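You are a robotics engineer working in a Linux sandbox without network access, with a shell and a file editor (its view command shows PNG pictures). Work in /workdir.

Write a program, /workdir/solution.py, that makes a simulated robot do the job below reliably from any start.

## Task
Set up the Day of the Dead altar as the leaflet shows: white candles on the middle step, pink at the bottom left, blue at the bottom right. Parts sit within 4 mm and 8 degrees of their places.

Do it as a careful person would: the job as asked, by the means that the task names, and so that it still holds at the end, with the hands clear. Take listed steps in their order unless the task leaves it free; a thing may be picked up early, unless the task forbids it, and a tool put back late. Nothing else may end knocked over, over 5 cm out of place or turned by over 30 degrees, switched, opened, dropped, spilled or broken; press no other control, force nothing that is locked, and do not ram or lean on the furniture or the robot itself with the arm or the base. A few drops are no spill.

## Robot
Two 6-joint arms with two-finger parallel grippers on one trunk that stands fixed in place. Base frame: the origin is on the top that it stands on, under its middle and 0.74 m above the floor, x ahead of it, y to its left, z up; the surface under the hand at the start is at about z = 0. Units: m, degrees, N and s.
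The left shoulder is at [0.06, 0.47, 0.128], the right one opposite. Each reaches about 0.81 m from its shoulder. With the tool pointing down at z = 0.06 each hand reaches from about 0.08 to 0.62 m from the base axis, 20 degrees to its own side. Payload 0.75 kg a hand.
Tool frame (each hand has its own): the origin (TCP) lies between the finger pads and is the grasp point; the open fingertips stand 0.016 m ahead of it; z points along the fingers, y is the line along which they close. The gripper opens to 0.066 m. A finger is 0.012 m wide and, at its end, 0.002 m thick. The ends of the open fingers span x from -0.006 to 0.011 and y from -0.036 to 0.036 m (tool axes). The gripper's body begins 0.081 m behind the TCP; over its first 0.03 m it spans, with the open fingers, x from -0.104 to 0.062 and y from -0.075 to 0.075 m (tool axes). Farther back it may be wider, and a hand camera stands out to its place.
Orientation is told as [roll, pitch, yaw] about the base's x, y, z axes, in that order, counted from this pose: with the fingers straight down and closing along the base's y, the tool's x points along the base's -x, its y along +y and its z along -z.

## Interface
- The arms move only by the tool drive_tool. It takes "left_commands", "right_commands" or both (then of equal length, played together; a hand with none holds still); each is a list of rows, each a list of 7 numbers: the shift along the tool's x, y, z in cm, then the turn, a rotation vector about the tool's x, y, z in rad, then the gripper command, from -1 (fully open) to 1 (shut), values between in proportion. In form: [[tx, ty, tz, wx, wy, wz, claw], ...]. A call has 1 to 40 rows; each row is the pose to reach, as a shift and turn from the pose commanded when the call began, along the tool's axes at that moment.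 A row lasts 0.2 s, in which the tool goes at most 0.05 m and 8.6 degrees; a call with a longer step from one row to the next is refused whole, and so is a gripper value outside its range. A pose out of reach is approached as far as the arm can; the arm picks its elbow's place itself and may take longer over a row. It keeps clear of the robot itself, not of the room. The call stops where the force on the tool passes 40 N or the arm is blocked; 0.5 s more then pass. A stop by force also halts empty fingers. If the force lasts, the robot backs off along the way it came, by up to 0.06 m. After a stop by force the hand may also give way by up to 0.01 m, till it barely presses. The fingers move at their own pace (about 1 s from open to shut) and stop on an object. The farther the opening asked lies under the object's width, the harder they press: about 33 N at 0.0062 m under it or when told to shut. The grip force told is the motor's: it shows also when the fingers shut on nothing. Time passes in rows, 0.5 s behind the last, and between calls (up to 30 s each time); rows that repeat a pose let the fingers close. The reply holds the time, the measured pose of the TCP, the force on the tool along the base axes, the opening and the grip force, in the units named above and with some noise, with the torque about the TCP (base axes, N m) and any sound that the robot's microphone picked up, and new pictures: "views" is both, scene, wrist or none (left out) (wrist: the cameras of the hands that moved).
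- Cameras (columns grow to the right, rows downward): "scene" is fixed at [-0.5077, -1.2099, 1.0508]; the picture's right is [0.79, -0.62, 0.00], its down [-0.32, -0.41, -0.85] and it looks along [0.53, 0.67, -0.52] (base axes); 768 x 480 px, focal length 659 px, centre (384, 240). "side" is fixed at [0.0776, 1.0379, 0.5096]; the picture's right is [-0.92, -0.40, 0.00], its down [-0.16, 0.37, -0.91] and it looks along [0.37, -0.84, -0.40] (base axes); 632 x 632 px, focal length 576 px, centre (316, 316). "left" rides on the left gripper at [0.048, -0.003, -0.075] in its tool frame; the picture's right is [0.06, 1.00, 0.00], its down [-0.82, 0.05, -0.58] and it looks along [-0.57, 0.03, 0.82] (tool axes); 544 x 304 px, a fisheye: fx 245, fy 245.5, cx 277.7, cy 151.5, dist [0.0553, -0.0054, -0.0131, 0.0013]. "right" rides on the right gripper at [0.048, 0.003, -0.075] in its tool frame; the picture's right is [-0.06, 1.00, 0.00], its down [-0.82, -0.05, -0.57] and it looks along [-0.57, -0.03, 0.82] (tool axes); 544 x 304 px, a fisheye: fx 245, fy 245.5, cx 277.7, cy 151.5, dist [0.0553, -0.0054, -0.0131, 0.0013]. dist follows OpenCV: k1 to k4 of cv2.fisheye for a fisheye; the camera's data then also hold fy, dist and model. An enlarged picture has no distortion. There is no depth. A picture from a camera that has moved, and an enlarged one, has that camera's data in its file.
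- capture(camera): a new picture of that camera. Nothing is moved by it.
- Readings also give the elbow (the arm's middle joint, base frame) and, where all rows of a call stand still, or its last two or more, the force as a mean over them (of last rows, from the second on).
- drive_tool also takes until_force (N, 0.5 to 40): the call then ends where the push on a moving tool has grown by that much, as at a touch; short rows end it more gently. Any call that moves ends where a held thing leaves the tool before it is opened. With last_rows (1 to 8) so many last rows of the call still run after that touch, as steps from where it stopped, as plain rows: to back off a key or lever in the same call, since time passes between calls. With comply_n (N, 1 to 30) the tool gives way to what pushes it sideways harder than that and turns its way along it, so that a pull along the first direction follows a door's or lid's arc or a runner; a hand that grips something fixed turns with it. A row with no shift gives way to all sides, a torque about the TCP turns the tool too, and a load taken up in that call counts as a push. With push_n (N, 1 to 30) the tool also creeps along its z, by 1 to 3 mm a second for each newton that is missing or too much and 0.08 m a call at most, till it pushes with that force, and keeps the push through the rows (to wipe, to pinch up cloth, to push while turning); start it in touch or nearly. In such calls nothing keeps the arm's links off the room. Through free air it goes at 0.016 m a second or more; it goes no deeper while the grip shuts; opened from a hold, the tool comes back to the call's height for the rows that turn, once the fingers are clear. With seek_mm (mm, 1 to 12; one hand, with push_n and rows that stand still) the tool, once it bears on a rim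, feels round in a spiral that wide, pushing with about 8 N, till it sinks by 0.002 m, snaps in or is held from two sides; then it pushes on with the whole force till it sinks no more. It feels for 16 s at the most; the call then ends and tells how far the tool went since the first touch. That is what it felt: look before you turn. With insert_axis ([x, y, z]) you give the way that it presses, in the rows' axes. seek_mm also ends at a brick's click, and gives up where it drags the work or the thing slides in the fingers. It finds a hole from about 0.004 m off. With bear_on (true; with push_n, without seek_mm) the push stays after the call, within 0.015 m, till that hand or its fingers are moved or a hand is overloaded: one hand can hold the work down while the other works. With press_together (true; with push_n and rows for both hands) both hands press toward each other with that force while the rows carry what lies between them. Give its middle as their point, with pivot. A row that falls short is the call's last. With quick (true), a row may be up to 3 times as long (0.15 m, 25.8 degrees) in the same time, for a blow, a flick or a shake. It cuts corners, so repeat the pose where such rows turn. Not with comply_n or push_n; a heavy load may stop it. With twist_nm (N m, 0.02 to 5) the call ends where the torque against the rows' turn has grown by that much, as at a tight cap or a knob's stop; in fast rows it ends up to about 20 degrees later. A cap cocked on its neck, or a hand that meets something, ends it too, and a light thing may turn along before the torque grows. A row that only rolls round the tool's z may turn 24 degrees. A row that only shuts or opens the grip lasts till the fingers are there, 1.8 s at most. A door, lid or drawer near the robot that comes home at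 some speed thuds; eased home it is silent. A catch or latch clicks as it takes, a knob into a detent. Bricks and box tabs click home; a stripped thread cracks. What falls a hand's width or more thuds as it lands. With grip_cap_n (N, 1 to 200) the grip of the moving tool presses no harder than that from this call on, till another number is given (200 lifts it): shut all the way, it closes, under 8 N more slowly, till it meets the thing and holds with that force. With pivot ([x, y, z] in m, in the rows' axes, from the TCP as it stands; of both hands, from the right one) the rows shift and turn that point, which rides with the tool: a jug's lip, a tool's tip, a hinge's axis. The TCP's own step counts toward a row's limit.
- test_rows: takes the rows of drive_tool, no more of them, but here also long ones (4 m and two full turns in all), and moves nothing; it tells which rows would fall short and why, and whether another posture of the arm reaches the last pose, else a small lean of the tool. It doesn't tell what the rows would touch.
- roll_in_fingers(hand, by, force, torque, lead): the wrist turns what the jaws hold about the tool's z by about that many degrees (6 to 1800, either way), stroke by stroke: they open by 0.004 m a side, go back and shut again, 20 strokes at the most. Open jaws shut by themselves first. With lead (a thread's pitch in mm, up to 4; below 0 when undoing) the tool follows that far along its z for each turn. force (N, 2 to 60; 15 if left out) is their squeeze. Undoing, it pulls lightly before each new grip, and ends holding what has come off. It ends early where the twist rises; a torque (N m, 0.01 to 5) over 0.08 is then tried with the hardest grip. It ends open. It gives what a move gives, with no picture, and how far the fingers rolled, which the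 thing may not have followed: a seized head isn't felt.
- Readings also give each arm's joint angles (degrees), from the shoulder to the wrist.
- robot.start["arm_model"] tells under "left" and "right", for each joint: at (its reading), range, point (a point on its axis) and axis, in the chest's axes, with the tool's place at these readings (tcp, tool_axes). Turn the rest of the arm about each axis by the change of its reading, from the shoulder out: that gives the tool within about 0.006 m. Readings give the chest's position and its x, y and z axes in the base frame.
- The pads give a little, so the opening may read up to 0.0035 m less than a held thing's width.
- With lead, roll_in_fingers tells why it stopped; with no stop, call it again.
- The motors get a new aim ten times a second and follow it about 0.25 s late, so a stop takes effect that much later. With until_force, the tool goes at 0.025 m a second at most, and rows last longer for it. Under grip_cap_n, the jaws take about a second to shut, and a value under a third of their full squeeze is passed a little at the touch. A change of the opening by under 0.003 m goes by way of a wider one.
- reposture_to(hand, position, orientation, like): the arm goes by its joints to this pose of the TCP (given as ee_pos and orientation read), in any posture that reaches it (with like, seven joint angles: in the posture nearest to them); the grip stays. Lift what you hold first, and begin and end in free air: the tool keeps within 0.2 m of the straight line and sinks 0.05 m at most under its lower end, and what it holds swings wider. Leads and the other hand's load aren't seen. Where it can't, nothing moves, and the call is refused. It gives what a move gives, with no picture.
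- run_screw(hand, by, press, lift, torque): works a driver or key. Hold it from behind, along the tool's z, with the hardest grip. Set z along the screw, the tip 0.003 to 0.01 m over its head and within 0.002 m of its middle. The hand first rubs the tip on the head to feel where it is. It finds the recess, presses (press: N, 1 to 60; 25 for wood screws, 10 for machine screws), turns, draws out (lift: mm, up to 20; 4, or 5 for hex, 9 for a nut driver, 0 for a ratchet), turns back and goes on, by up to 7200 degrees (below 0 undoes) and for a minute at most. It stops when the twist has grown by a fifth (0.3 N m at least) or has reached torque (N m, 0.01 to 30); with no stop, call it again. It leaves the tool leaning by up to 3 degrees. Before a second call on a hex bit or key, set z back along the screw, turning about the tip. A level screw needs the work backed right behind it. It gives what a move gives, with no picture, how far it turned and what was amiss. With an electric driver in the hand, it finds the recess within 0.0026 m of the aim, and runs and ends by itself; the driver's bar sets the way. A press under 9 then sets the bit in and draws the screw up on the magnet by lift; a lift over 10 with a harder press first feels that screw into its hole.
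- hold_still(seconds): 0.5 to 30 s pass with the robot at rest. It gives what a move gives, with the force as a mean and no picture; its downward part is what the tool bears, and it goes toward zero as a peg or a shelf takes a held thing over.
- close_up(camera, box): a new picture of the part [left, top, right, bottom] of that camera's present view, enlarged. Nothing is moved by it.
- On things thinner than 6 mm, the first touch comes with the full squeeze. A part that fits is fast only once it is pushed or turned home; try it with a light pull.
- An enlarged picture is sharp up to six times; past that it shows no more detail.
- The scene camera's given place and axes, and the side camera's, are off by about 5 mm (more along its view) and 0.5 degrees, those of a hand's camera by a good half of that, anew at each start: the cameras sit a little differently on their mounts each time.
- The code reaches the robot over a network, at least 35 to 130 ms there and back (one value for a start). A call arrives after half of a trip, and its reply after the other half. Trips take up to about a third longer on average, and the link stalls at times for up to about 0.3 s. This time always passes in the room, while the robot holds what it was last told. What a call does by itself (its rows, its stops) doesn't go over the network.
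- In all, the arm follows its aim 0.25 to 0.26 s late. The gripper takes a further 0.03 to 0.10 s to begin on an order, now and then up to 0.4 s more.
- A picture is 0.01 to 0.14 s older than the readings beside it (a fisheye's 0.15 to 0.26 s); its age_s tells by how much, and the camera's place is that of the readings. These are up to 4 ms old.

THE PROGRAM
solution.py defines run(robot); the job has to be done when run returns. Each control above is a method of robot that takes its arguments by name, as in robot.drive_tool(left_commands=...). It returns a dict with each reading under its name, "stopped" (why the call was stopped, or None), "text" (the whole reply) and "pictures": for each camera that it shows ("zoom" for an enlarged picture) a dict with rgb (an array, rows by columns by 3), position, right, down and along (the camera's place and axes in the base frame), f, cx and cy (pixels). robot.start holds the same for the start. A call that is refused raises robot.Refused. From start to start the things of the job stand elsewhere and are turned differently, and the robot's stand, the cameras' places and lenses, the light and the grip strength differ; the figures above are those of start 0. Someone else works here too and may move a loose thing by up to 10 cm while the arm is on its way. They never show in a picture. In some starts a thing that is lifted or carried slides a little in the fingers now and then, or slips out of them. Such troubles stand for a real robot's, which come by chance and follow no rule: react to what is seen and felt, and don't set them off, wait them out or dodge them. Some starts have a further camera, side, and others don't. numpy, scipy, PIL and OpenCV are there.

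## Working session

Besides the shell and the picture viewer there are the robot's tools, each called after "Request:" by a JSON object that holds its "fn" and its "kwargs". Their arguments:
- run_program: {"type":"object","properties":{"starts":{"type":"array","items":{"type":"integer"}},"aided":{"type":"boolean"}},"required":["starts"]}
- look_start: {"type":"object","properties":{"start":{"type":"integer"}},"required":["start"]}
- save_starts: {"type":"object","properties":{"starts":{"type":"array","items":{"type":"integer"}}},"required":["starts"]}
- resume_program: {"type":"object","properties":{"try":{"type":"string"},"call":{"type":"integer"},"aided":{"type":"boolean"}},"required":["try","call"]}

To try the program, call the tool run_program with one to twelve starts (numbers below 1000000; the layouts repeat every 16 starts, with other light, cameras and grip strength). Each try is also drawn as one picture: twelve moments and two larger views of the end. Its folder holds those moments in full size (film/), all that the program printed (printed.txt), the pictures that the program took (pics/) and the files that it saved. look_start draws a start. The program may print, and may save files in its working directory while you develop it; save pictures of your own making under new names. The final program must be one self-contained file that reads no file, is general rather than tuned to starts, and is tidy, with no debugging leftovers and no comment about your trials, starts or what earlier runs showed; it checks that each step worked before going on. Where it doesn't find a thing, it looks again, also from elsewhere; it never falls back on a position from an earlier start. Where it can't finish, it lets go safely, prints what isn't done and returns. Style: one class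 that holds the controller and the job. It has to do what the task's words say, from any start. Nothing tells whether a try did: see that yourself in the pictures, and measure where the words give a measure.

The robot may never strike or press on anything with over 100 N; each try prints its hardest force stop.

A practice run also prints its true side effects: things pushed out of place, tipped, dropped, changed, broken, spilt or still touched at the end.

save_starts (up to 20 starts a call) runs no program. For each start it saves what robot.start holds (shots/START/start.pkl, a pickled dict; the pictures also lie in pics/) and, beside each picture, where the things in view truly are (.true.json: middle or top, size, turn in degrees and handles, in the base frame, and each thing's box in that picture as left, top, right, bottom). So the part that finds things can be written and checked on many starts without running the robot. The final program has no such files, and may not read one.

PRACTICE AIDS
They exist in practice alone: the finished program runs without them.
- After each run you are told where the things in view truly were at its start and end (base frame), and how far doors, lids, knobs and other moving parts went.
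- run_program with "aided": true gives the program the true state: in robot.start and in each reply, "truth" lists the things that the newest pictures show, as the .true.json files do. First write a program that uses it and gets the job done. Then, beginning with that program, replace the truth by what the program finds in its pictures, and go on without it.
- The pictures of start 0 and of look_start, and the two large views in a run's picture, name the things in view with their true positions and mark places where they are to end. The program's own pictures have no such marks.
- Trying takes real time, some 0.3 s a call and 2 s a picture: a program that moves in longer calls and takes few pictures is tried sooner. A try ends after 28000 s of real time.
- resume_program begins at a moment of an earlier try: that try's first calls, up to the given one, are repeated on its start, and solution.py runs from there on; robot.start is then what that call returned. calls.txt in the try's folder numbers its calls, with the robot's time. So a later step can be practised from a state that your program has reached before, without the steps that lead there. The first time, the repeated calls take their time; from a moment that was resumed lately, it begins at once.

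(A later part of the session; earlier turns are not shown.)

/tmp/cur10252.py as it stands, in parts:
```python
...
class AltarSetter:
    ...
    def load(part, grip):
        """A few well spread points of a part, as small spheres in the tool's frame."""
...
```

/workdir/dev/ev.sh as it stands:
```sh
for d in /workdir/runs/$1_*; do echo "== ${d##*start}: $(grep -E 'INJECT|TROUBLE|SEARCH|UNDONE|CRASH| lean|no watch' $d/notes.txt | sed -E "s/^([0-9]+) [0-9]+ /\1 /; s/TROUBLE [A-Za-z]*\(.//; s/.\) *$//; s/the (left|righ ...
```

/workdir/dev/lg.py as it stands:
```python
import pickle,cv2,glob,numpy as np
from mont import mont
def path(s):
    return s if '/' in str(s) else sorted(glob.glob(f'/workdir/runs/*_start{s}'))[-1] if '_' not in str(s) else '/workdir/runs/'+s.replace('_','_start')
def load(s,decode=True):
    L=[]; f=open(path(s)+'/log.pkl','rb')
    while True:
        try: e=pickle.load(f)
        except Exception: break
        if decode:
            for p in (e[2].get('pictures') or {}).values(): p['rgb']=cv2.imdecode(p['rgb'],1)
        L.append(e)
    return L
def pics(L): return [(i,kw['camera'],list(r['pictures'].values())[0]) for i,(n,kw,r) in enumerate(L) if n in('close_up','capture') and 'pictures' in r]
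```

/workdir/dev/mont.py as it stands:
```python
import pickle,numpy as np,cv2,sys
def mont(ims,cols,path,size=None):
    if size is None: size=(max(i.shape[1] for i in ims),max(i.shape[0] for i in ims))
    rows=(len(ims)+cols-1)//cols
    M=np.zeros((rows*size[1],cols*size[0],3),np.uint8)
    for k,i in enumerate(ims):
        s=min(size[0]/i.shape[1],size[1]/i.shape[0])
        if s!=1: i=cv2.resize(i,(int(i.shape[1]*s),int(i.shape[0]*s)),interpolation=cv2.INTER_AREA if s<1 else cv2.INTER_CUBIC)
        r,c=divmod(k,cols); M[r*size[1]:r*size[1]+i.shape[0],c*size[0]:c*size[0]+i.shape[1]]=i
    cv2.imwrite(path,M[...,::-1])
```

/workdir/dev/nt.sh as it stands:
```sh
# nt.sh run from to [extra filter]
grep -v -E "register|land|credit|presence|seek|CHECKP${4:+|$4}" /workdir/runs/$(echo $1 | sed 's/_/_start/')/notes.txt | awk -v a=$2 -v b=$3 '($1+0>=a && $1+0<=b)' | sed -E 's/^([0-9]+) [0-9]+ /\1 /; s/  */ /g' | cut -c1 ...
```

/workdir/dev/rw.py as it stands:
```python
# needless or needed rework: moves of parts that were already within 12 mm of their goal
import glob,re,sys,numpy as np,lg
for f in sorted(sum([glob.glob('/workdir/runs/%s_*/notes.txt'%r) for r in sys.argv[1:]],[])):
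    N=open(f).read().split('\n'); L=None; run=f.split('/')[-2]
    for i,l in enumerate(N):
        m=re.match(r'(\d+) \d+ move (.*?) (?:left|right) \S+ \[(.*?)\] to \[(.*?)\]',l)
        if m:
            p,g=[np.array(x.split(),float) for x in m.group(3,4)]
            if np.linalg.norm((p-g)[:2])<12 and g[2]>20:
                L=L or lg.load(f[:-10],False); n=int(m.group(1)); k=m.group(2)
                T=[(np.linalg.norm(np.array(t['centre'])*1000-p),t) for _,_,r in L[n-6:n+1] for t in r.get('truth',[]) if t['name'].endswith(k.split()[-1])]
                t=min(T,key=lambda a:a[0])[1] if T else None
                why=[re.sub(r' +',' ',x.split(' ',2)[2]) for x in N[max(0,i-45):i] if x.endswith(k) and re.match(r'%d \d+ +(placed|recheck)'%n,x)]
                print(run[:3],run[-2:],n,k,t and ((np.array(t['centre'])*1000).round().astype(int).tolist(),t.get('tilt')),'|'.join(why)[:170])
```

Request:
{"fn": "run_program", "kwargs": {"starts": [84,85,86,87,88,89,90,91,92,93,94,63], "aided": true}}

```text
start 84: the program ran to its end; ended at 1306 s after 516 calls; force stops 0; side effects: none; picture: runs/026_start84/film.png
truly, at the start (base frame, m): wooden cross middle [0.495, -0.205, 0.084], turned -90.0 degrees; clay candlestick middle [0.205, 0.113, 0.022], turned 23.0 degrees; altar candle middle [0.42, -0.129, 0.052], turned -90.0 degrees; clay candlestick middle [0.323, 0.311, 0.022], turned 143.0 degrees; altar candle middle [0.42, -0.23, 0.052], turned -90.0 degrees; clay candlestick middle [0.401, 0.477, 0.022], turned -180.0 degrees; altar candle middle [0.42, -0.28, 0.052], turned -90.0 degrees; clay candlestick middle [0.423, 0.613, 0.022], turned -80.0 degrees; altar candle middle [0.42, -0.18, 0.052], turned -90.0 degrees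; bud vase middle [0.292, 0.506, 0.029], turned 89.0 degrees; paper marigold middle [0.446, -0.094, 0.032], turned -150.0 degrees; bud vase middle [0.189, 0.266, 0.029], turned -115.0 degrees; paper marigold middle [0.489, -0.397, 0.014], turned 54.0 degrees; cane arch middle [0.516, 0.443, 0.117], turned -94.0 degrees; vine ring middle [0.326, 0.605, 0.008], turned -36.0 degrees; gourd bowl middle [0.311, -0.339, 0.021], turned -114.0 degrees
truly, at the end (base frame, m): wooden cross middle [0.461, 0.12, 0.136], turned 90.0 degrees; clay candlestick middle [0.28, 0.255, 0.049], turned 6.0 degrees; altar candle middle [0.377, 0.215, 0.127], turned -105.0 degrees; clay candlestick middle [0.28, -0.015, 0.049], turned 156.0 degrees; altar candle middle [0.375, 0.025, 0.127], turned -105.0 degrees; clay candlestick middle [0.375, 0.025, 0.081], turned 134.0 degrees; altar candle middle [0.28, 0.256, 0.095], turned -139.0 degrees; clay candlestick middle [0.376, 0.215, 0.081], turned -170.0 degrees; altar candle middle [0.28, -0.014, 0.095], turned -61.0 degrees; bud vase middle [0.453, 0.19, 0.12], turned -77.0 degrees; paper marigold middle [0.455, 0.05, 0.157], turned -47.0 degrees; bud vase middle [0.453, 0.049, 0.12], turned -146.0 degrees; paper marigold middle [0.453, 0.19, 0.157], turned 105.0 degrees; cane arch middle [0.49, 0.12, 0.169], turned -90.0 degrees; vine ring middle [0.375, 0.12, 0.067], turned -123.0 degrees; gourd bowl middle [0.375, 0.12, 0.088], turned -5.0 degrees
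The altar is set up.
real 1576 cpu 140

start 85: the program ran to its end; ended at 1120 s after 428 calls; force stops 0; side effects: none; picture: runs/026_start85/film.png
truly, at the start (base frame, m): wooden cross middle [0.575, -0.126, 0.084], turned -96.0 degrees; clay candlestick middle [0.385, 0.576, 0.022], turned 71.0 degrees; altar candle middle [0.507, -0.044, 0.052], turned -96.0 degrees; clay candlestick middle [0.384, 0.43, 0.022], turned 96.0 degrees; altar candle middle [0.497, -0.144, 0.052], turned -96.0 degrees; clay candlestick middle [0.5, 0.275, 0.022], turned 90.0 degrees; altar candle middle [0.492, -0.193, 0.052], turned -96.0 degrees; clay candlestick middle [0.165, 0.363, 0.022], turned -25.0 degrees; altar candle middle [0.502, -0.094, 0.052], turned -96.0 degrees; bud vase middle [0.399, 0.339, 0.029], turned -29.0 degrees; paper marigold middle [0.189, -0.248, 0.014], turned 142.0 degrees; bud vase middle [0.21, 0.524, 0.029], turned 176.0 degrees; paper marigold middle [0.203, -0.127, 0.014], turned 88.0 degrees; cane arch middle [0.482, 0.473, 0.117], turned -87.0 degrees; vine ring middle [0.134, 0.26, 0.008], turned 178.0 degrees; gourd bowl middle [0.31, -0.367, 0.021], turned 169.0 degrees
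truly, at the end (base frame, m): wooden cross middle [0.41, 0.12, 0.136], turned 90.0 degrees; clay candlestick middle [0.325, 0.215, 0.081], turned -21.0 degrees; altar candle middle [0.325, 0.025, 0.127], turned -117.0 degrees; clay candlestick middle [0.325, 0.025, 0.081], turned 80.0 degrees; altar candle middle [0.326, 0.216, 0.127], turned -28.0 degrees; clay candlestick middle [0.23, -0.015, 0.049], turned -30.0 degrees; altar candle middle [0.23, 0.256, 0.095], turned -138.0 degrees; clay candlestick middle [0.23, 0.255, 0.049], turned -74.0 degrees; altar candle middle [0.23, -0.015, 0.095], turned -65.0 degrees; bud vase middle [0.403, 0.05, 0.12], turned 78.0 degrees; paper marigold middle [0.402, 0.05, 0.157], turned 86.0 degrees; bud vase middle [0.402, 0.19, 0.12], turned -80.0 degrees; paper marigold middle [0.401, 0.19, 0.157], turned 107.0 degrees; cane arch middle [0.443, 0.12, 0.169], turned -90.0 degrees; vine ring middle [0.325, 0.122, 0.067], turned 22.0 degrees; gourd bowl middle [0.325, 0.122, 0.088], turned -72.0 degrees
The altar is set up.
real 1536 cpu 140

start 86: the program ran to its end; ended at 1269 s after 496 calls; force stops 0; side effects: none; picture: runs/026_start86/film.png
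truly, at the start (base frame, m): wooden cross middle [0.445, -0.205, 0.084], turned -90.0 degrees; clay candlestick middle [0.272, 0.311, 0.022], turned -108.0 degrees; altar candle middle [0.37, -0.13, 0.052], turned -90.0 degrees; clay candlestick middle [0.061, 0.229, 0.022], turned 111.0 degrees; altar candle middle [0.37, -0.23, 0.052], turned -90.0 degrees; altar candle middle [0.37, -0.28, 0.052], turned -90.0 degrees; clay candlestick middle [0.268, 0.415, 0.022], turned -34.0 degrees; altar candle middle [0.37, -0.18, 0.052], turned -90.0 degrees; bud vase middle [0.276, 0.489, 0.029], turned -106.0 degrees; paper marigold middle [0.577, 0.039, 0.013], turned 144.0 degrees; bud vase middle [0.349, 0.352, 0.029], turned -18.0 degrees; paper marigold middle [0.632, -0.229, 0.014], turned 61.0 degrees; cane arch middle [0.45, 0.466, 0.117], turned -91.0 degrees; vine ring middle [0.511, 0.206, 0.008], turned -88.0 degrees; gourd bowl middle [0.197, -0.238, 0.021], turned 176.0 degrees; clay saucer middle [0.249, -0.1, 0.012], turned 109.0 degrees
truly, at the end (base frame, m): wooden cross middle [0.41, 0.12, 0.136], turned 89.0 degrees; clay candlestick middle [0.326, 0.024, 0.081], turned -65.0 degrees; altar candle middle [0.326, 0.215, 0.127], turned -107.0 degrees; clay candlestick middle [0.231, 0.255, 0.049], turned 153.0 degrees; altar candle middle [0.326, 0.025, 0.127], turned -103.0 degrees; clay candlestick middle [0.326, 0.216, 0.081], turned -162.0 degrees; altar candle middle [0.231, 0.255, 0.095], turned -148.0 degrees; clay candlestick middle [0.23, -0.014, 0.049], turned -93.0 degrees; altar candle middle [0.23, -0.014, 0.095], turned -58.0 degrees; bud vase middle [0.403, 0.19, 0.12], turned -1.0 degrees; paper marigold middle [0.403, 0.19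, 0.157], turned 111.0 degrees; bud vase middle [0.402, 0.051, 0.12], turned 95.0 degrees; paper marigold middle [0.401, 0.05, 0.157], turned 38.0 degrees; cane arch middle [0.44, 0.12, 0.169], turned -90.0 degrees; vine ring middle [0.325, 0.12, 0.067], turned 78.0 degrees; gourd bowl middle [0.325, 0.12, 0.088], turned -96.0 degrees
The altar is set up.
real 1546 cpu 138

start 87: the program ran to its end; ended at 1027 s after 426 calls; force stops 0; side effects: none; picture: runs/026_start87/film.png
truly, at the start (base frame, m): wooden cross middle [0.552, -0.365, 0.084], turned -86.0 degrees; clay candlestick middle [0.146, 0.252, 0.022], turned 54.0 degrees; altar candle middle [0.472, -0.295, 0.052], turned -86.0 degrees; clay candlestick middle [0.148, 0.35, 0.022], turned -149.0 degrees; altar candle middle [0.479, -0.395, 0.052], turned -86.0 degrees; clay candlestick middle [0.276, 0.181, 0.022], turned 69.0 degrees; altar candle middle [0.482, -0.445, 0.052], turned -86.0 degrees; clay candlestick middle [0.406, 0.473, 0.022], turned -127.0 degrees; altar candle middle [0.476, -0.345, 0.052], turned -86.0 degrees; bud vase middle [0.062, 0.244, 0.029], turned 23.0 degrees; paper marigold middle [0.562, -0.196, 0.014], turned 176.0 degrees; bud vase middle [0.389, 0.191, 0.029], turned 52.0 degrees; paper marigold middle [0.364, -0.379, 0.014], turned 149.0 degrees; cane arch middle [0.523, 0.322, 0.117], turned -97.0 degrees; vine ring middle [0.641, -0.077, 0.008], turned 155.0 degrees; gourd bowl middle [0.251, -0.347, 0.021], turned -50.0 degrees
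truly, at the end (base frame, m): wooden cross middle [0.46, -0.03, 0.136], turned -90.0 degrees; clay candlestick middle [0.28, 0.105, 0.049], turned 38.0 degrees; altar candle middle [0.377, 0.064, 0.127], turned -11.0 degrees; clay candlestick middle [0.281, -0.165, 0.049], turned 76.0 degrees; altar candle middle [0.375, -0.124, 0.127], turned -102.0 degrees; clay candlestick middle [0.376, 0.064, 0.081], turned 51.0 degrees; altar candle middle [0.28, 0.106, 0.095], turned 31.0 degrees; clay candlestick middle [0.375, -0.124, 0.081], turned -127.0 degrees; altar candle middle [0.281, -0.164, 0.095], turned -44.0 degrees; bud vase middle [0.452, 0.039, 0.12], turned -97.0 degrees; paper marigold middle [0.452, -0.101, 0.157], turned 119.0 degrees; bud vase middle [0.452, -0.1, 0.12], turned 158.0 degrees; paper marigold middle [0.452, 0.04, 0.157], turned 99.0 degrees; cane arch middle [0.49, -0.03, 0.169], turned -90.0 degrees; vine ring middle [0.375, -0.03, 0.067], turned 118.0 degrees; gourd bowl middle [0.375, -0.03, 0.088], turned 43.0 degrees
The altar is set up.
real 1417 cpu 124

start 88: the program ran to its end; ended at 1619 s after 660 calls; force stops 2, the hardest at 42 N; side effects: none; picture: runs/026_start88/film.png
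truly, at the start (base frame, m): wooden cross middle [0.325, -0.227, 0.084], turned -91.0 degrees; clay candlestick middle [0.206, 0.492, 0.022], turned -169.0 degrees; altar candle middle [0.251, -0.151, 0.052], turned -91.0 degrees; clay candlestick middle [-0.052, 0.313, 0.022], turned 155.0 degrees; altar candle middle [0.249, -0.251, 0.052], turned -91.0 degrees; clay candlestick middle [0.408, 0.177, 0.022], turned 48.0 degrees; altar candle middle [0.248, -0.301, 0.052], turned -91.0 degrees; clay candlestick middle [0.268, 0.62, 0.022], turned -179.0 degrees; altar candle middle [0.25, -0.201, 0.052], turned -91.0 degrees; bud vase middle [0.186, 0.6, 0.029], turned 141.0 degrees; paper marigold middle [0.448, -0.203, 0.014], turned -3.0 degrees; bud vase middle [0.134, 0.347, 0.029], turned 178.0 degrees; paper marigold middle [0.488, 0.037, 0.014], turned 86.0 degrees; cane arch middle [0.367, 0.498, 0.117], turned -90.0 degrees; vine ring middle [0.256, 0.411, 0.008], turned -107.0 degrees; gourd bowl middle [0.106, -0.259, 0.021], turned 68.0 degrees
truly, at the end (base frame, m): wooden cross middle [0.31, 0.12, 0.136], turned 90.0 degrees; clay candlestick middle [0.13, 0.255, 0.049], turned 100.0 degrees; altar candle middle [0.225, 0.214, 0.127], turned -81.0 degrees; clay candlestick middle [0.13, -0.015, 0.049], turned -176.0 degrees; altar candle middle [0.225, 0.024, 0.127], turned -72.0 degrees; clay candlestick middle [0.225, 0.024, 0.081], turned -133.0 degrees; altar candle middle [0.13, 0.256, 0.095], turned -124.0 degrees; clay candlestick middle [0.225, 0.215, 0.081], turned 78.0 degrees; altar candle middle [0.13, -0.015, 0.095], turned -77.0 degrees; bud vase middle [0.303, 0.19, 0.12], turned -146.0 degrees; paper marigold middle [0.3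, 0.05, 0.157], turned -96.0 degrees; bud vase middle [0.302, 0.05, 0.12], turned 86.0 degrees; paper marigold middle [0.488, 0.037, 0.014], turned 86.0 degrees; cane arch middle [0.343, 0.12, 0.169], turned -90.0 degrees; vine ring middle [0.226, 0.121, 0.067], turned 178.0 degrees; gourd bowl middle [0.226, 0.121, 0.088], turned -174.0 degrees
Not done: marigold
real 1898 cpu 157

start 89: the program ran to its end; ended at 1099 s after 441 calls; force stops 0; side effects: none; picture: runs/026_start89/film.png
truly, at the start (base frame, m): wooden cross middle [0.487, -0.3, 0.084], turned -92.0 degrees; clay candlestick middle [0.286, 0.525, 0.022], turned 34.0 degrees; altar candle middle [0.415, -0.222, 0.052], turned -92.0 degrees; clay candlestick middle [0.292, 0.303, 0.022], turned 14.0 degrees; altar candle middle [0.411, -0.322, 0.052], turned -92.0 degrees; clay candlestick middle [0.249, 0.443, 0.022], turned -162.0 degrees; altar candle middle [0.409, -0.371, 0.052], turned -92.0 degrees; clay candlestick middle [0.115, 0.223, 0.022], turned 26.0 degrees; altar candle middle [0.413, -0.272, 0.052], turned -92.0 degrees; bud vase middle [0.426, 0.422, 0.029], turned 85.0 degrees; paper marigold middle [0.529, -0.113, 0.013], turned -179.0 degrees; bud vase middle [0.381, 0.539, 0.029], turned -93.0 degrees; paper marigold middle [0.577, -0.174, 0.013], turned 160.0 degrees; cane arch middle [0.528, 0.453, 0.117], turned -90.0 degrees; vine ring middle [0.428, 0.319, 0.008], turned -98.0 degrees; gourd bowl middle [0.217, -0.34, 0.021], turned 87.0 degrees
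truly, at the end (base frame, m): wooden cross middle [0.46, 0.07, 0.136], turned 90.0 degrees; clay candlestick middle [0.281, 0.205, 0.049], turned -26.0 degrees; altar candle middle [0.377, 0.165, 0.127], turned 14.0 degrees; clay candlestick middle [0.376, 0.164, 0.081], turned -32.0 degrees; altar candle middle [0.375, -0.026, 0.127], turned -115.0 degrees; clay candlestick middle [0.28, -0.066, 0.049], turned 4.0 degrees; altar candle middle [0.281, 0.205, 0.095], turned -133.0 degrees; clay candlestick middle [0.374, -0.026, 0.081], turned -91.0 degrees; altar candle middle [0.28, -0.065, 0.095], turned -68.0 degrees; bud vase middle [0.452, -0.001, 0.12], turned -173.0 degrees; paper marigold middle [0.453, 0.0, 0.157], turned 93.0 degrees; bud vase middle [0.452, 0.139, 0.12], turned -3.0 degrees; paper marigold middle [0.452, 0.14, 0.157], turned 124.0 degrees; cane arch middle [0.49, 0.07, 0.169], turned -90.0 degrees; vine ring middle [0.375, 0.07, 0.067], turned 99.0 degrees; gourd bowl middle [0.375, 0.07, 0.088], turned -149.0 degrees
The altar is set up.
real 1514 cpu 140

start 90: the program ran to its end; ended at 1123 s after 450 calls; force stops 0; side effects: none; picture: runs/026_start90/film.png
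truly, at the start (base frame, m): wooden cross middle [0.454, -0.372, 0.084], turned -91.0 degrees; clay candlestick middle [0.381, 0.253, 0.022], turned 94.0 degrees; altar candle middle [0.38, -0.295, 0.052], turned -91.0 degrees; clay candlestick middle [0.276, 0.228, 0.022], turned 68.0 degrees; altar candle middle [0.379, -0.395, 0.052], turned -91.0 degrees; clay candlestick middle [0.146, 0.203, 0.022], turned 118.0 degrees; altar candle middle [0.378, -0.445, 0.052], turned -91.0 degrees; clay candlestick middle [0.358, 0.432, 0.022], turned -59.0 degrees; altar candle middle [0.38, -0.345, 0.052], turned -91.0 degrees; bud vase middle [0.147, 0.339, 0.029], turned -162.0 degrees; paper marigold middle [0.656, -0.486, 0.013], turned -61.0 degrees; bud vase middle [0.208, 0.095, 0.029], turned -168.0 degrees; paper marigold middle [0.431, -0.262, 0.032], turned 146.0 degrees; cane arch middle [0.531, 0.338, 0.117], turned -92.0 degrees; vine ring middle [0.591, -0.053, 0.008], turned 90.0 degrees; gourd bowl middle [0.241, -0.462, 0.021], turned -68.0 degrees
truly, at the end (base frame, m): wooden cross middle [0.46, -0.03, 0.136], turned -90.0 degrees; clay candlestick middle [0.375, 0.064, 0.081], turned 48.0 degrees; altar candle middle [0.376, 0.065, 0.127], turned -9.0 degrees; clay candlestick middle [0.281, 0.104, 0.049], turned 54.0 degrees; altar candle middle [0.376, -0.124, 0.127], turned -105.0 degrees; clay candlestick middle [0.376, -0.125, 0.081], turned 45.0 degrees; altar candle middle [0.281, 0.104, 0.095], turned -65.0 degrees; clay candlestick middle [0.282, -0.165, 0.049], turned 165.0 degrees; altar candle middle [0.282, -0.164, 0.095], turned -54.0 degrees; bud vase middle [0.453, 0.04, 0.12], turned 22.0 degrees; paper marigold middle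 [0.453, -0.099, 0.157], turned 64.0 degrees; bud vase middle [0.452, -0.1, 0.12], turned -154.0 degrees; paper marigold middle [0.452, 0.041, 0.157], turned -106.0 degrees; cane arch middle [0.488, -0.03, 0.169], turned -90.0 degrees; vine ring middle [0.374, -0.031, 0.067], turned -113.0 degrees; gourd bowl middle [0.374, -0.031, 0.088], turned 81.0 degrees
The altar is set up.
real 1427 cpu 131

start 91: the program ran to its end; ended at 1186 s after 481 calls; force stops 0; side effects: none; picture: runs/026_start91/film.png
truly, at the start (base frame, m): wooden cross middle [0.484, -0.236, 0.084], turned -91.0 degrees; clay candlestick middle [0.357, 0.522, 0.022], turned 120.0 degrees; altar candle middle [0.41, -0.16, 0.052], turned -91.0 degrees; clay candlestick middle [0.347, 0.287, 0.022], turned 146.0 degrees; altar candle middle [0.408, -0.26, 0.052], turned -91.0 degrees; clay candlestick middle [0.349, 0.405, 0.022], turned -55.0 degrees; altar candle middle [0.407, -0.31, 0.052], turned -91.0 degrees; clay candlestick middle [0.145, 0.323, 0.022], turned -35.0 degrees; altar candle middle [0.409, -0.21, 0.052], turned -91.0 degrees; bud vase middle [0.238, 0.305, 0.029], turned 119.0 degrees; paper marigold middle [0.416, -0.416, 0.014], turned 89.0 degrees; bud vase middle [0.447, 0.445, 0.029], turned 0.0 degrees; paper marigold middle [0.601, -0.22, 0.014], turned -165.0 degrees; cane arch middle [0.532, 0.433, 0.117], turned -88.0 degrees; vine ring middle [0.447, 0.328, 0.008], turned -81.0 degrees; gourd bowl middle [0.2, -0.318, 0.021], turned 133.0 degrees
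truly, at the end (base frame, m): wooden cross middle [0.46, 0.07, 0.136], turned 90.0 degrees; clay candlestick middle [0.376, -0.025, 0.081], turned 135.0 degrees; altar candle middle [0.376, 0.165, 0.127], turned 1.0 degrees; clay candlestick middle [0.376, 0.165, 0.081], turned 128.0 degrees; altar candle middle [0.376, -0.025, 0.127], turned -109.0 degrees; clay candlestick middle [0.28, 0.205, 0.049], turned -80.0 degrees; altar candle middle [0.28, 0.205, 0.095], turned -135.0 degrees; clay candlestick middle [0.281, -0.065, 0.049], turned -166.0 degrees; altar candle middle [0.281, -0.065, 0.095], turned -71.0 degrees; bud vase middle [0.452, 0.139, 0.12], turned 39.0 degrees; paper marigold middle [0.452, 0.139, 0.157], turned 102.0 degrees; bud vase middle [0.452, -0.001, 0.12], turned 75.0 degrees; paper marigold middle [0.452, 0.0, 0.157], turned 165.0 degrees; cane arch middle [0.49, 0.07, 0.169], turned -90.0 degrees; vine ring middle [0.376, 0.071, 0.067], turned 95.0 degrees; gourd bowl middle [0.376, 0.071, 0.088], turned -107.0 degrees
The altar is set up.
real 1541 cpu 152

start 92: the program ran to its end; ended at 1178 s after 485 calls; force stops 0; side effects: none; picture: runs/026_start92/film.png
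truly, at the start (base frame, m): wooden cross middle [0.465, -0.287, 0.084], turned -92.0 degrees; clay candlestick middle [0.307, 0.251, 0.022], turned 31.0 degrees; altar candle middle [0.392, -0.209, 0.052], turned -92.0 degrees; clay candlestick middle [0.102, 0.18, 0.022], turned -102.0 degrees; altar candle middle [0.389, -0.309, 0.052], turned -92.0 degrees; clay candlestick middle [0.204, 0.054, 0.022], turned 174.0 degrees; altar candle middle [0.387, -0.359, 0.052], turned -92.0 degrees; clay candlestick middle [0.224, 0.326, 0.022], turned -29.0 degrees; altar candle middle [0.391, -0.259, 0.052], turned -92.0 degrees; bud vase middle [0.252, 0.405, 0.029], turned 98.0 degrees; paper marigold middle [0.586, -0.321, 0.014], turned -147.0 degrees; bud vase middle [0.435, 0.255, 0.029], turned 165.0 degrees; paper marigold middle [0.611, -0.192, 0.014], turned 107.0 degrees; cane arch middle [0.51, 0.367, 0.117], turned -92.0 degrees; vine ring middle [0.604, -0.037, 0.008], turned 145.0 degrees; gourd bowl middle [0.412, -0.526, 0.021], turned 124.0 degrees
truly, at the end (base frame, m): wooden cross middle [0.46, 0.02, 0.136], turned 89.0 degrees; clay candlestick middle [0.281, 0.154, 0.049], turned 5.0 degrees; altar candle middle [0.376, 0.115, 0.127], turned 2.0 degrees; clay candlestick middle [0.375, -0.076, 0.081], turned -116.0 degrees; altar candle middle [0.375, -0.075, 0.127], turned -105.0 degrees; clay candlestick middle [0.375, 0.115, 0.081], turned 139.0 degrees; altar candle middle [0.281, 0.155, 0.095], turned 29.0 degrees; clay candlestick middle [0.281, -0.115, 0.049], turned -161.0 degrees; altar candle middle [0.281, -0.115, 0.095], turned -68.0 degrees; bud vase middle [0.451, 0.089, 0.12], turned -128.0 degrees; paper marigold middle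 [0.451, 0.089, 0.157], turned 106.0 degrees; bud vase middle [0.452, -0.051, 0.12], turned -132.0 degrees; paper marigold middle [0.452, -0.051, 0.157], turned 121.0 degrees; cane arch middle [0.49, 0.02, 0.169], turned -90.0 degrees; vine ring middle [0.374, 0.02, 0.067], turned 175.0 degrees; gourd bowl middle [0.374, 0.02, 0.088], turned -146.0 degrees
The altar is set up.
real 1585 cpu 149

start 93: the program ran to its end; ended at 1393 s after 538 calls; force stops 0; side effects: none; picture: runs/026_start93/film.png
truly, at the start (base frame, m): wooden cross middle [0.408, -0.155, 0.084], turned -78.0 degrees; clay candlestick middle [0.209, 0.077, 0.022], turned 18.0 degrees; altar candle middle [0.319, -0.098, 0.052], turned -78.0 degrees; clay candlestick middle [0.194, 0.334, 0.022], turned 38.0 degrees; altar candle middle [0.34, -0.196, 0.052], turned -78.0 degrees; clay candlestick middle [0.566, 0.143, 0.022], turned 45.0 degrees; altar candle middle [0.351, -0.245, 0.052], turned -78.0 degrees; clay candlestick middle [0.399, 0.355, 0.022], turned 152.0 degrees; altar candle middle [0.329, -0.147, 0.052], turned -78.0 degrees; bud vase middle [0.182, 0.559, 0.029], turned 18.0 degrees; paper marigold middle [0.513, -0.167, 0.014], turned -4.0 degrees; bud vase middle [0.334, 0.479, 0.029], turned -40.0 degrees; paper marigold middle [0.618, -0.063, 0.014], turned -112.0 degrees; cane arch middle [0.526, 0.47, 0.117], turned -90.0 degrees; vine ring middle [0.232, 0.424, 0.008], turned 86.0 degrees; gourd bowl middle [0.119, -0.038, 0.021], turned -85.0 degrees
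truly, at the end (base frame, m): wooden cross middle [0.46, 0.12, 0.136], turned 88.0 degrees; clay candlestick middle [0.376, 0.024, 0.081], turned 7.0 degrees; altar candle middle [0.375, 0.214, 0.127], turned -57.0 degrees; clay candlestick middle [0.281, 0.255, 0.049], turned 38.0 degrees; altar candle middle [0.376, 0.024, 0.127], turned -108.0 degrees; clay candlestick middle [0.28, -0.016, 0.049], turned 92.0 degrees; altar candle middle [0.281, 0.256, 0.095], turned -144.0 degrees; clay candlestick middle [0.374, 0.214, 0.081], turned 103.0 degrees; altar candle middle [0.279, -0.015, 0.095], turned -62.0 degrees; bud vase middle [0.452, 0.189, 0.12], turned -180.0 degrees; paper marigold middle [0.452, 0.189, 0.157], turned 44.0 degrees; bud vase middle [0.453, 0.049, 0.12], turned 94.0 degrees; paper marigold middle [0.452, 0.05, 0.157], turned 128.0 degrees; cane arch middle [0.49, 0.12, 0.169], turned -90.0 degrees; vine ring middle [0.375, 0.121, 0.067], turned 0.0 degrees; gourd bowl middle [0.375, 0.122, 0.088], turned -64.0 degrees
The altar is set up.
real 1611 cpu 144

start 94: the program ran to its end; ended at 1106 s after 456 calls; force stops 0; side effects: none; picture: runs/026_start94/film.png
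truly, at the start (base frame, m): wooden cross middle [0.44, -0.284, 0.084], turned -81.0 degrees; clay candlestick middle [0.311, 0.514, 0.022], turned 106.0 degrees; altar candle middle [0.354, -0.221, 0.052], turned -81.0 degrees; clay candlestick middle [0.073, 0.265, 0.022], turned -140.0 degrees; altar candle middle [0.369, -0.32, 0.052], turned -81.0 degrees; clay candlestick middle [0.257, 0.314, 0.022], turned 115.0 degrees; altar candle middle [0.377, -0.369, 0.052], turned -81.0 degrees; clay candlestick middle [0.134, 0.17, 0.022], turned 86.0 degrees; altar candle middle [0.362, -0.27, 0.052], turned -81.0 degrees; bud vase middle [0.238, 0.409, 0.029], turned 51.0 degrees; paper marigold middle [0.041, -0.129, 0.014], turned 84.0 degrees; bud vase middle [0.143, 0.236, 0.029], turned -2.0 degrees; paper marigold middle [0.57, -0.142, 0.014], turned 171.0 degrees; cane arch middle [0.471, 0.39, 0.117], turned -88.0 degrees; vine ring middle [0.547, -0.025, 0.008], turned 102.0 degrees; gourd bowl middle [0.243, -0.398, 0.021], turned -107.0 degrees
truly, at the end (base frame, m): wooden cross middle [0.41, 0.02, 0.136], turned -89.0 degrees; clay candlestick middle [0.326, -0.076, 0.081], turned -60.0 degrees; altar candle middle [0.326, 0.116, 0.127], turned 25.0 degrees; clay candlestick middle [0.232, -0.115, 0.049], turned 101.0 degrees; altar candle middle [0.326, -0.075, 0.127], turned -102.0 degrees; clay candlestick middle [0.229, 0.155, 0.049], turned 85.0 degrees; altar candle middle [0.23, 0.156, 0.095], turned 15.0 degrees; clay candlestick middle [0.326, 0.116, 0.081], turned 88.0 degrees; altar candle middle [0.232, -0.114, 0.095], turned -52.0 degrees; bud vase middle [0.402, 0.089, 0.12], turned -176.0 degrees; paper marigold middle [0.403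, 0.089, 0.157], turned 105.0 degrees; bud vase middle [0.402, -0.05, 0.12], turned -60.0 degrees; paper marigold middle [0.403, -0.051, 0.157], turned 139.0 degrees; cane arch middle [0.44, 0.02, 0.169], turned -90.0 degrees; vine ring middle [0.325, 0.02, 0.067], turned 7.0 degrees; gourd bowl middle [0.325, 0.02, 0.088], turned 27.0 degrees
The altar is set up.
real 1514 cpu 139

start 63: the program ran to its end; ended at 1151 s after 455 calls; force stops 0; side effects: none; picture: runs/026_start63/film.png
truly, at the start (base frame, m): wooden cross middle [0.526, -0.232, 0.084], turned -87.0 degrees; clay candlestick middle [0.409, 0.416, 0.022], turned 25.0 degrees; altar candle middle [0.447, -0.161, 0.052], turned -87.0 degrees; clay candlestick middle [0.438, 0.569, 0.022], turned 87.0 degrees; altar candle middle [0.453, -0.261, 0.052], turned -87.0 degrees; clay candlestick middle [0.611, 0.077, 0.022], turned 91.0 degrees; altar candle middle [0.456, -0.311, 0.052], turned -87.0 degrees; clay candlestick middle [0.32, 0.337, 0.022], turned -67.0 degrees; altar candle middle [0.45, -0.211, 0.052], turned -87.0 degrees; bud vase middle [0.45, 0.497, 0.029], turned 16.0 degrees; paper marigold middle [0.314, -0.142, 0.013], turned 115.0 degrees; bud vase middle [0.175, 0.343, 0.029], turned -67.0 degrees; paper marigold middle [0.114, -0.091, 0.014], turned 70.0 degrees; cane arch middle [0.515, 0.405, 0.117], turned -90.0 degrees; vine ring middle [0.411, 0.302, 0.008], turned -69.0 degrees; gourd bowl middle [0.227, -0.357, 0.021], turned 9.0 degrees
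truly, at the end (base frame, m): wooden cross middle [0.46, 0.07, 0.136], turned 90.0 degrees; clay candlestick middle [0.281, -0.065, 0.049], turned -14.0 degrees; altar candle middle [0.376, 0.165, 0.127], turned -15.0 degrees; clay candlestick middle [0.376, -0.026, 0.081], turned 10.0 degrees; altar candle middle [0.377, -0.026, 0.127], turned -106.0 degrees; clay candlestick middle [0.376, 0.165, 0.081], turned 2.0 degrees; altar candle middle [0.28, 0.206, 0.095], turned 30.0 degrees; clay candlestick middle [0.28, 0.205, 0.049], turned -83.0 degrees; altar candle middle [0.281, -0.065, 0.095], turned -63.0 degrees; bud vase middle [0.452, 0.0, 0.12], turned -26.0 degrees; paper marigold middle [0.452, 0.001, 0.157], turned 88.0 degrees; bud vase middle [0.452, 0.14, 0.12], turned -163.0 degrees; paper marigold middle [0.452, 0.14, 0.157], turned 104.0 degrees; cane arch middle [0.49, 0.07, 0.169], turned -90.0 degrees; vine ring middle [0.376, 0.069, 0.067], turned 99.0 degrees; gourd bowl middle [0.376, 0.069, 0.088], turned -63.0 degrees
The altar is set up.
real 1518 cpu 141
```

```bash
cd /workdir/dev; sh ev.sh 026; python - 026 < rw.py; sh nt.sh 026_88 55 330 "recheck|route" | cut -c1-150 | head -70; grep seek ../runs/026_start88/notes.txt | grep marigold
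```

```text
== 63: ; 236 fingers missed bowl; 326 lean 5.00; 455 UNDONE []
== 84: ; 66 fingers missed tamalx2; 172 things have been moved; 516 UNDONE []
== 85: ; 202 fingers missed ring; 428 UNDONE []
== 86: ; 220 things have been moved; 458 it did not follow; 477 lean 0.75; 496 UNDONE []
== 87: ; 170 things have been moved; 426 UNDONE []
== 88: ; 171 things have been moved; 193 marigold is not seen in fingersx3; 215 no watch; 222 stopped in row 8 (right hand): force on tool passed its limit at 42 N (readings are from after stop); commanded pose is now measured one; 236 marigold is not seen in fingersx4; 256 no watch; 273 stopped in row 2 (right hand): force on tool passed its limit at 40 N (readings are from after stop); commanded pose is now measured one; 290 marigold is not seen in fingersx7; 328 no watch; 363 marigold did not stay; 619 tamal slipped out; 660 UNDONE [marigold]
== 89: ; 441 UNDONE []
== 90: ; 235 lean 2.00; 450 UNDONE []
== 91: ; 151 things have been movedx2; 481 UNDONE []
== 92: ; 210 things have been moved; 485 UNDONE []
== 93: ; 204 things have been moved; 384 fingers missed candlestick; 538 UNDONE []
== 94: ; 184 things have been moved; 456 UNDONE []
59 move arch left -14.60 [372.21 496.7 115.55] to [344.2 119.18 58. ] tilt 17.96 open 27
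62 before grasp 0.74 [ 0.16 -0.41 0.04] [-0.02 0.05 -0.13] [0.74 0.77 0.76 0.76] arch
63 at grasp [ 0.81 0.87 1.52 0.31 -0.16 0. ]
64 width 8.00 11
68 measure 0.83 [ 0.46 -0.1 0.18 -0.18 -0.49 -0.19] [0.83]
80 dipped -1.33 [ 5.23 0.54 32.58 4.58 0.51 36.75]
83 measure 0.84 [ 0.23 0.09 -0.15 0.42 -1.41 -0.17] [0.84]
87 dipped -9.26 [-0.79 -0.75 23.47 -0.54 -0.84 30.01]
88 lowered [ 0.06 -0.44 -1.11 -0.5 -0.44 -1.49]
90 measure 0.83 [-0.07 0.03 -0.75 -0.05 0.22 -0.01] [0.83]
90 sunk 0.93 arch
94 placed 0.77 [-0.41 0.08 -0.44] [0.33 0.01 0.11] [0.77 0.76 0.76 0.77] arch
94 move cross right -21.51 [ 327.64 -227.44 83.74] by the other hand
97 before grasp 0.92 [ 0.21 0.68 -0.03] [-0.02 0.09 -1. ] [0.92] cross
98 at grasp [ 0.49 -1.99 -0.62 -0.24 0.1 0.22]
99 width 11.00 12
105 measure 0.96 [ 1.02 0.13 -0.03 -0.95 0. -0.17] [0.96]
106 at grasp [-1.81 -0.26 -0.41 -0.01 -0.42 0.23]
107 width 15.00 16
110 deliver cross left [314.2 119.24 58. ]
115 measure 0.80 [-0.76 -0.06 0.09 -0.12 -0.8 0.13] [0.8]
122 dipped -9.49 [ 0.83 0.64 26.51]
123 lowered [ 0.91 -0.58 -0.58]
125 measure 0.96 [ 0.02 -0.02 -0.53 -0.18 -0.41 0.46] [0.96]
125 sunk 0.42 cross
129 placed 0.99 [-0.14 -0.1 -0.49] [-0.01 0.06 -0.3 ] [0.99] cross
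129 move vase left -16.54 [191.53 599.69 28.55] to [306.33 189.26 91. ] tilt 40.00 open 60
133 before grasp 0.98 [0.09 0. 0.21] [ 0.07 -0.01 0.1 ] [0.98] vase
134 at grasp [-1.47 1.03 0.3 -0.14 0.04 0.27]
135 width 43.60 44
140 measure 0.76 [-0.03 -0.12 -0.79 0.08 0.27 0.01] [0.76 0.76 0.76 0.75]
148 dipped -2.91 [1.24 0.16 0.09]
152 placed 0.90 [ 1.26 -0.31 -0.17] [ 0.2 0.43 -0.07] [0.9] vase
152 move vase left -19.11 [138.99 346.62 29.52] to [306.06 49.26 91. ] tilt 30.00 open 48
155 before grasp 0.95 [ 0.22 -0.17 0.07] [ 0.01 -0.01 -0.03] [0.95] vase
156 at grasp [-1.76 0.79 0.03 0.28 0.18 -0.23]
157 width 28.00 32
161 measure 0.90 [-0.17 0.09 0.15 0.26 3.02 0.21] [0.9]
164 dipped -2.48 [0.14 0.15 0.52]
168 placed 0.87 [-0. 0.74 -0.07] [ 1.21 0.19 -0. ] [0.87] vase
168 move marigold right -31.78 [ 451.7 -203.08 12.39] to [306.33 189.26 103. ] tilt 70.00 open 17
171 before grasp 0.92 [11.7 -1.04 6.41] [-3.08 6.59 7.16] [0.15 0.32 0.92] marigold
171 gone []
171 TROUBLE RuntimeError('things have been moved') 
183 move marigold right -33.22 [ 464.55 -203.45 12.99] to [306.33 189.26 103. ] tilt 80.00 open 17
186 before grasp 0.91 [-0.59 0.61 -1.31] [-0.83 -0.12 -0.15] [0.91] marigold
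187 at grasp [ 0.76 0.33 -0.08 -0.25 0.06 0.16]
188 width 7.60 9
193 measure 0.15 [-5.6 -0.28 4.92 4.13 -3.71 4.29] [0.06 0.11 0.15 0.13]
193 TROUBLE RuntimeError('the marigold is not seen in the fingers') 
203 deliver marigold right [306.33 189.26 103. ]
207 measure 0.18 [-1.41 0.23 4.3 -0.29 -4.28 0.89] [0.05 0.18 0.18 0.21]
207 TROUBLE RuntimeError('the marigold is not seen in the fingers') 
209 deliver marigold right [306.33 189.26 103. ]
213 measure 0.25 [-12.19 0.31 24.77 -5.87 -2.49 1.75] [0.03 0.04 0.18 0.25]
213 TROUBLE RuntimeError('the marigold is not seen in the fingers') 
215 deliver marigold right [ 226.82 -420. 4.6 ]
215 no watch
220 measure 0.28 [-18.42 -0.69 -24.93 0.86 38.07 1.46] [0.06 0.06 0.21 0.28]
222 TROUBLE RuntimeError('the right arm stopped: stopped in row 8 (right hand): the force on the tool passed its limit at 42 N (the readings are from 
232 deliver marigold right [306.33 189.26 103. ]
236 measure 0.15 [-0.25 0.07 0.74 0.05 -1.39 -0.19] [0.15 0.19 0.13 0.19]
236 TROUBLE RuntimeError('the marigold is not seen in the fingers') 
238 deliver marigold right [306.33 189.26 103. ]
242 measure 0.25 [-26.38 -0.49 -21.94 2. 30.46 0.37] [0.06 0.05 0.14 0.25]
242 TROUBLE RuntimeError('the marigold is not seen in the fingers') 
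244 deliver marigold right [306.33 189.26 103. ]
248 measure 0.19 [-0.68 -0.26 4.61 -0.25 -3.2 0.88] [0.06 0.19 0.21 0.23]
248 TROUBLE RuntimeError('the marigold is not seen in the fingers') 
250 deliver marigold right [306.33 189.26 103. ]
59 138   seek marigold 2 [0.88 0.87 0.86 0.82 0.82 0.74 0.37 0.37]
376 920   seek marigold 1 [0.86 0.86 0.44 0.37 0.36 0.35 0.34 0.32]
```

```bash
cd /workdir/dev; sed -n 80,200p dv.py | grep -E "^def " ; sed -n '/^def snaps/,/^def survey/p' dv.py; cat > /tmp/s.py <<'EOF'
from dv import *
L=lg.load('026_88')
for i in range(186,195):
    n,kw,r=L[i]
    T=[((np.array(t['centre'])*1000).round().tolist(),t.get('tilt')) for t in r.get('truth',[]) if 'marig' in t['name']]
    print(i,n,list(kw)[:1],r.get('right_ee_pos'),r.get('right_width'),T[:1], len(kw.get('right_commands',[])))
mont([p['rgb'] for i,c,p in lg.pics(L) if 185<=i<=193],3,'/tmp/a.png')
EOF
python - < /tmp/s.py
```

```text
def snaps(run):
def revive(run,S):
def snap(run,n,k=-1): return revive(run,[S for S in snaps(run) if S['n']==n][k])
def classes(v):
def survey(run):
def state(run,n):
def explain(A,arm,part,tools,opening,rise,n=3):
def replay(run,a,b):
def around_point(A,v,c,r=100,size=400):
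def snaps(run):
    f=open(lg.path(run)+'/snap.pkl','rb'); S=[]
    while True:
        try: S.append(_U(f).load())
        except EOFError: return S
_logs={}
def revive(run,S):
    if run not in _logs: _logs.clear(); _logs[run]=lg.load(run,False)
    L=_logs[run]; A=AltarSetter(Record(Refused=KeyError,start=pickle.load(open('/workdir/shots/0/start.pkl','rb'))))
    for a,b in zip(A.arms,S['arms']): vars(a).update(b)
    A.things,A.altar,A.table,A.floor=S['things'],S['altar'],S['table'],0
    for v in S['views']:
        v.rgb=cv2.GaussianBlur(cv2.imdecode(list(L[v.n][2]['pictures'].values())[0]['rgb'],1),(0,0),.6); p=v.pose; A.aim_view(v); v.pose=p
    return A,S['views'],S['part']
def snap(run,n,k=-1): return revive(run,[S for S in snaps(run) if S['n']==n][k])
PAINT=np.array([(0,110,110),(255,255,255),(220,200,170),(60,60,60),(200,80,40),(220,190,60),(150,110,70),(255,140,0),(0,190,0),(120,140,40),(255,80,170),(40,100,255),(150,50,200),(200,200,200),(30,30,30)])
def classes(v):
    P=np.stack([share(v,v.rgb,c)*(1 if c not in(WAX,WHITE) else .8) for c in range(15)],-1)
    im=PAINT[P.argmax(2)].astype('u1'); im[P.max(2)<.3]=(255,0,0); return im
def survey(run):
186 close_up ['camera'] None None [([461.0, -202.0, 14.0], 80)] 0
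187 drive_tool ['right_commands'] [0.4622, -0.2094, 0.0211] 0.017 [([461.0, -202.0, 14.0], 80)] 15
188 drive_tool ['right_commands'] [0.4621, -0.2091, 0.0211] 0.0076 [([461.0, -202.0, 14.0], 80)] 7
189 drive_tool ['right_commands'] [0.464, -0.2071, 0.0904] 0.0078 [([463.0, -205.0, 75.0], 172)] 17
190 drive_tool ['right_commands'] [0.2852, 0.1695, 0.2213] 0.0078 [([289.0, 182.0, 222.0], 97)] 40
191 drive_tool ['right_commands'] [0.2854, 0.1695, 0.2209] 0.0078 [([289.0, 182.0, 222.0], 97)] 2
192 close_up ['camera'] None None [([289.0, 182.0, 222.0], 97)] 0
193 close_up ['camera'] None None [([289.0, 182.0, 222.0], 97)] 0
194 drive_tool ['left_commands'] [0.2857, 0.1695, 0.2197] 0.0078 [([290.0, 182.0, 221.0], 97)] 0
```

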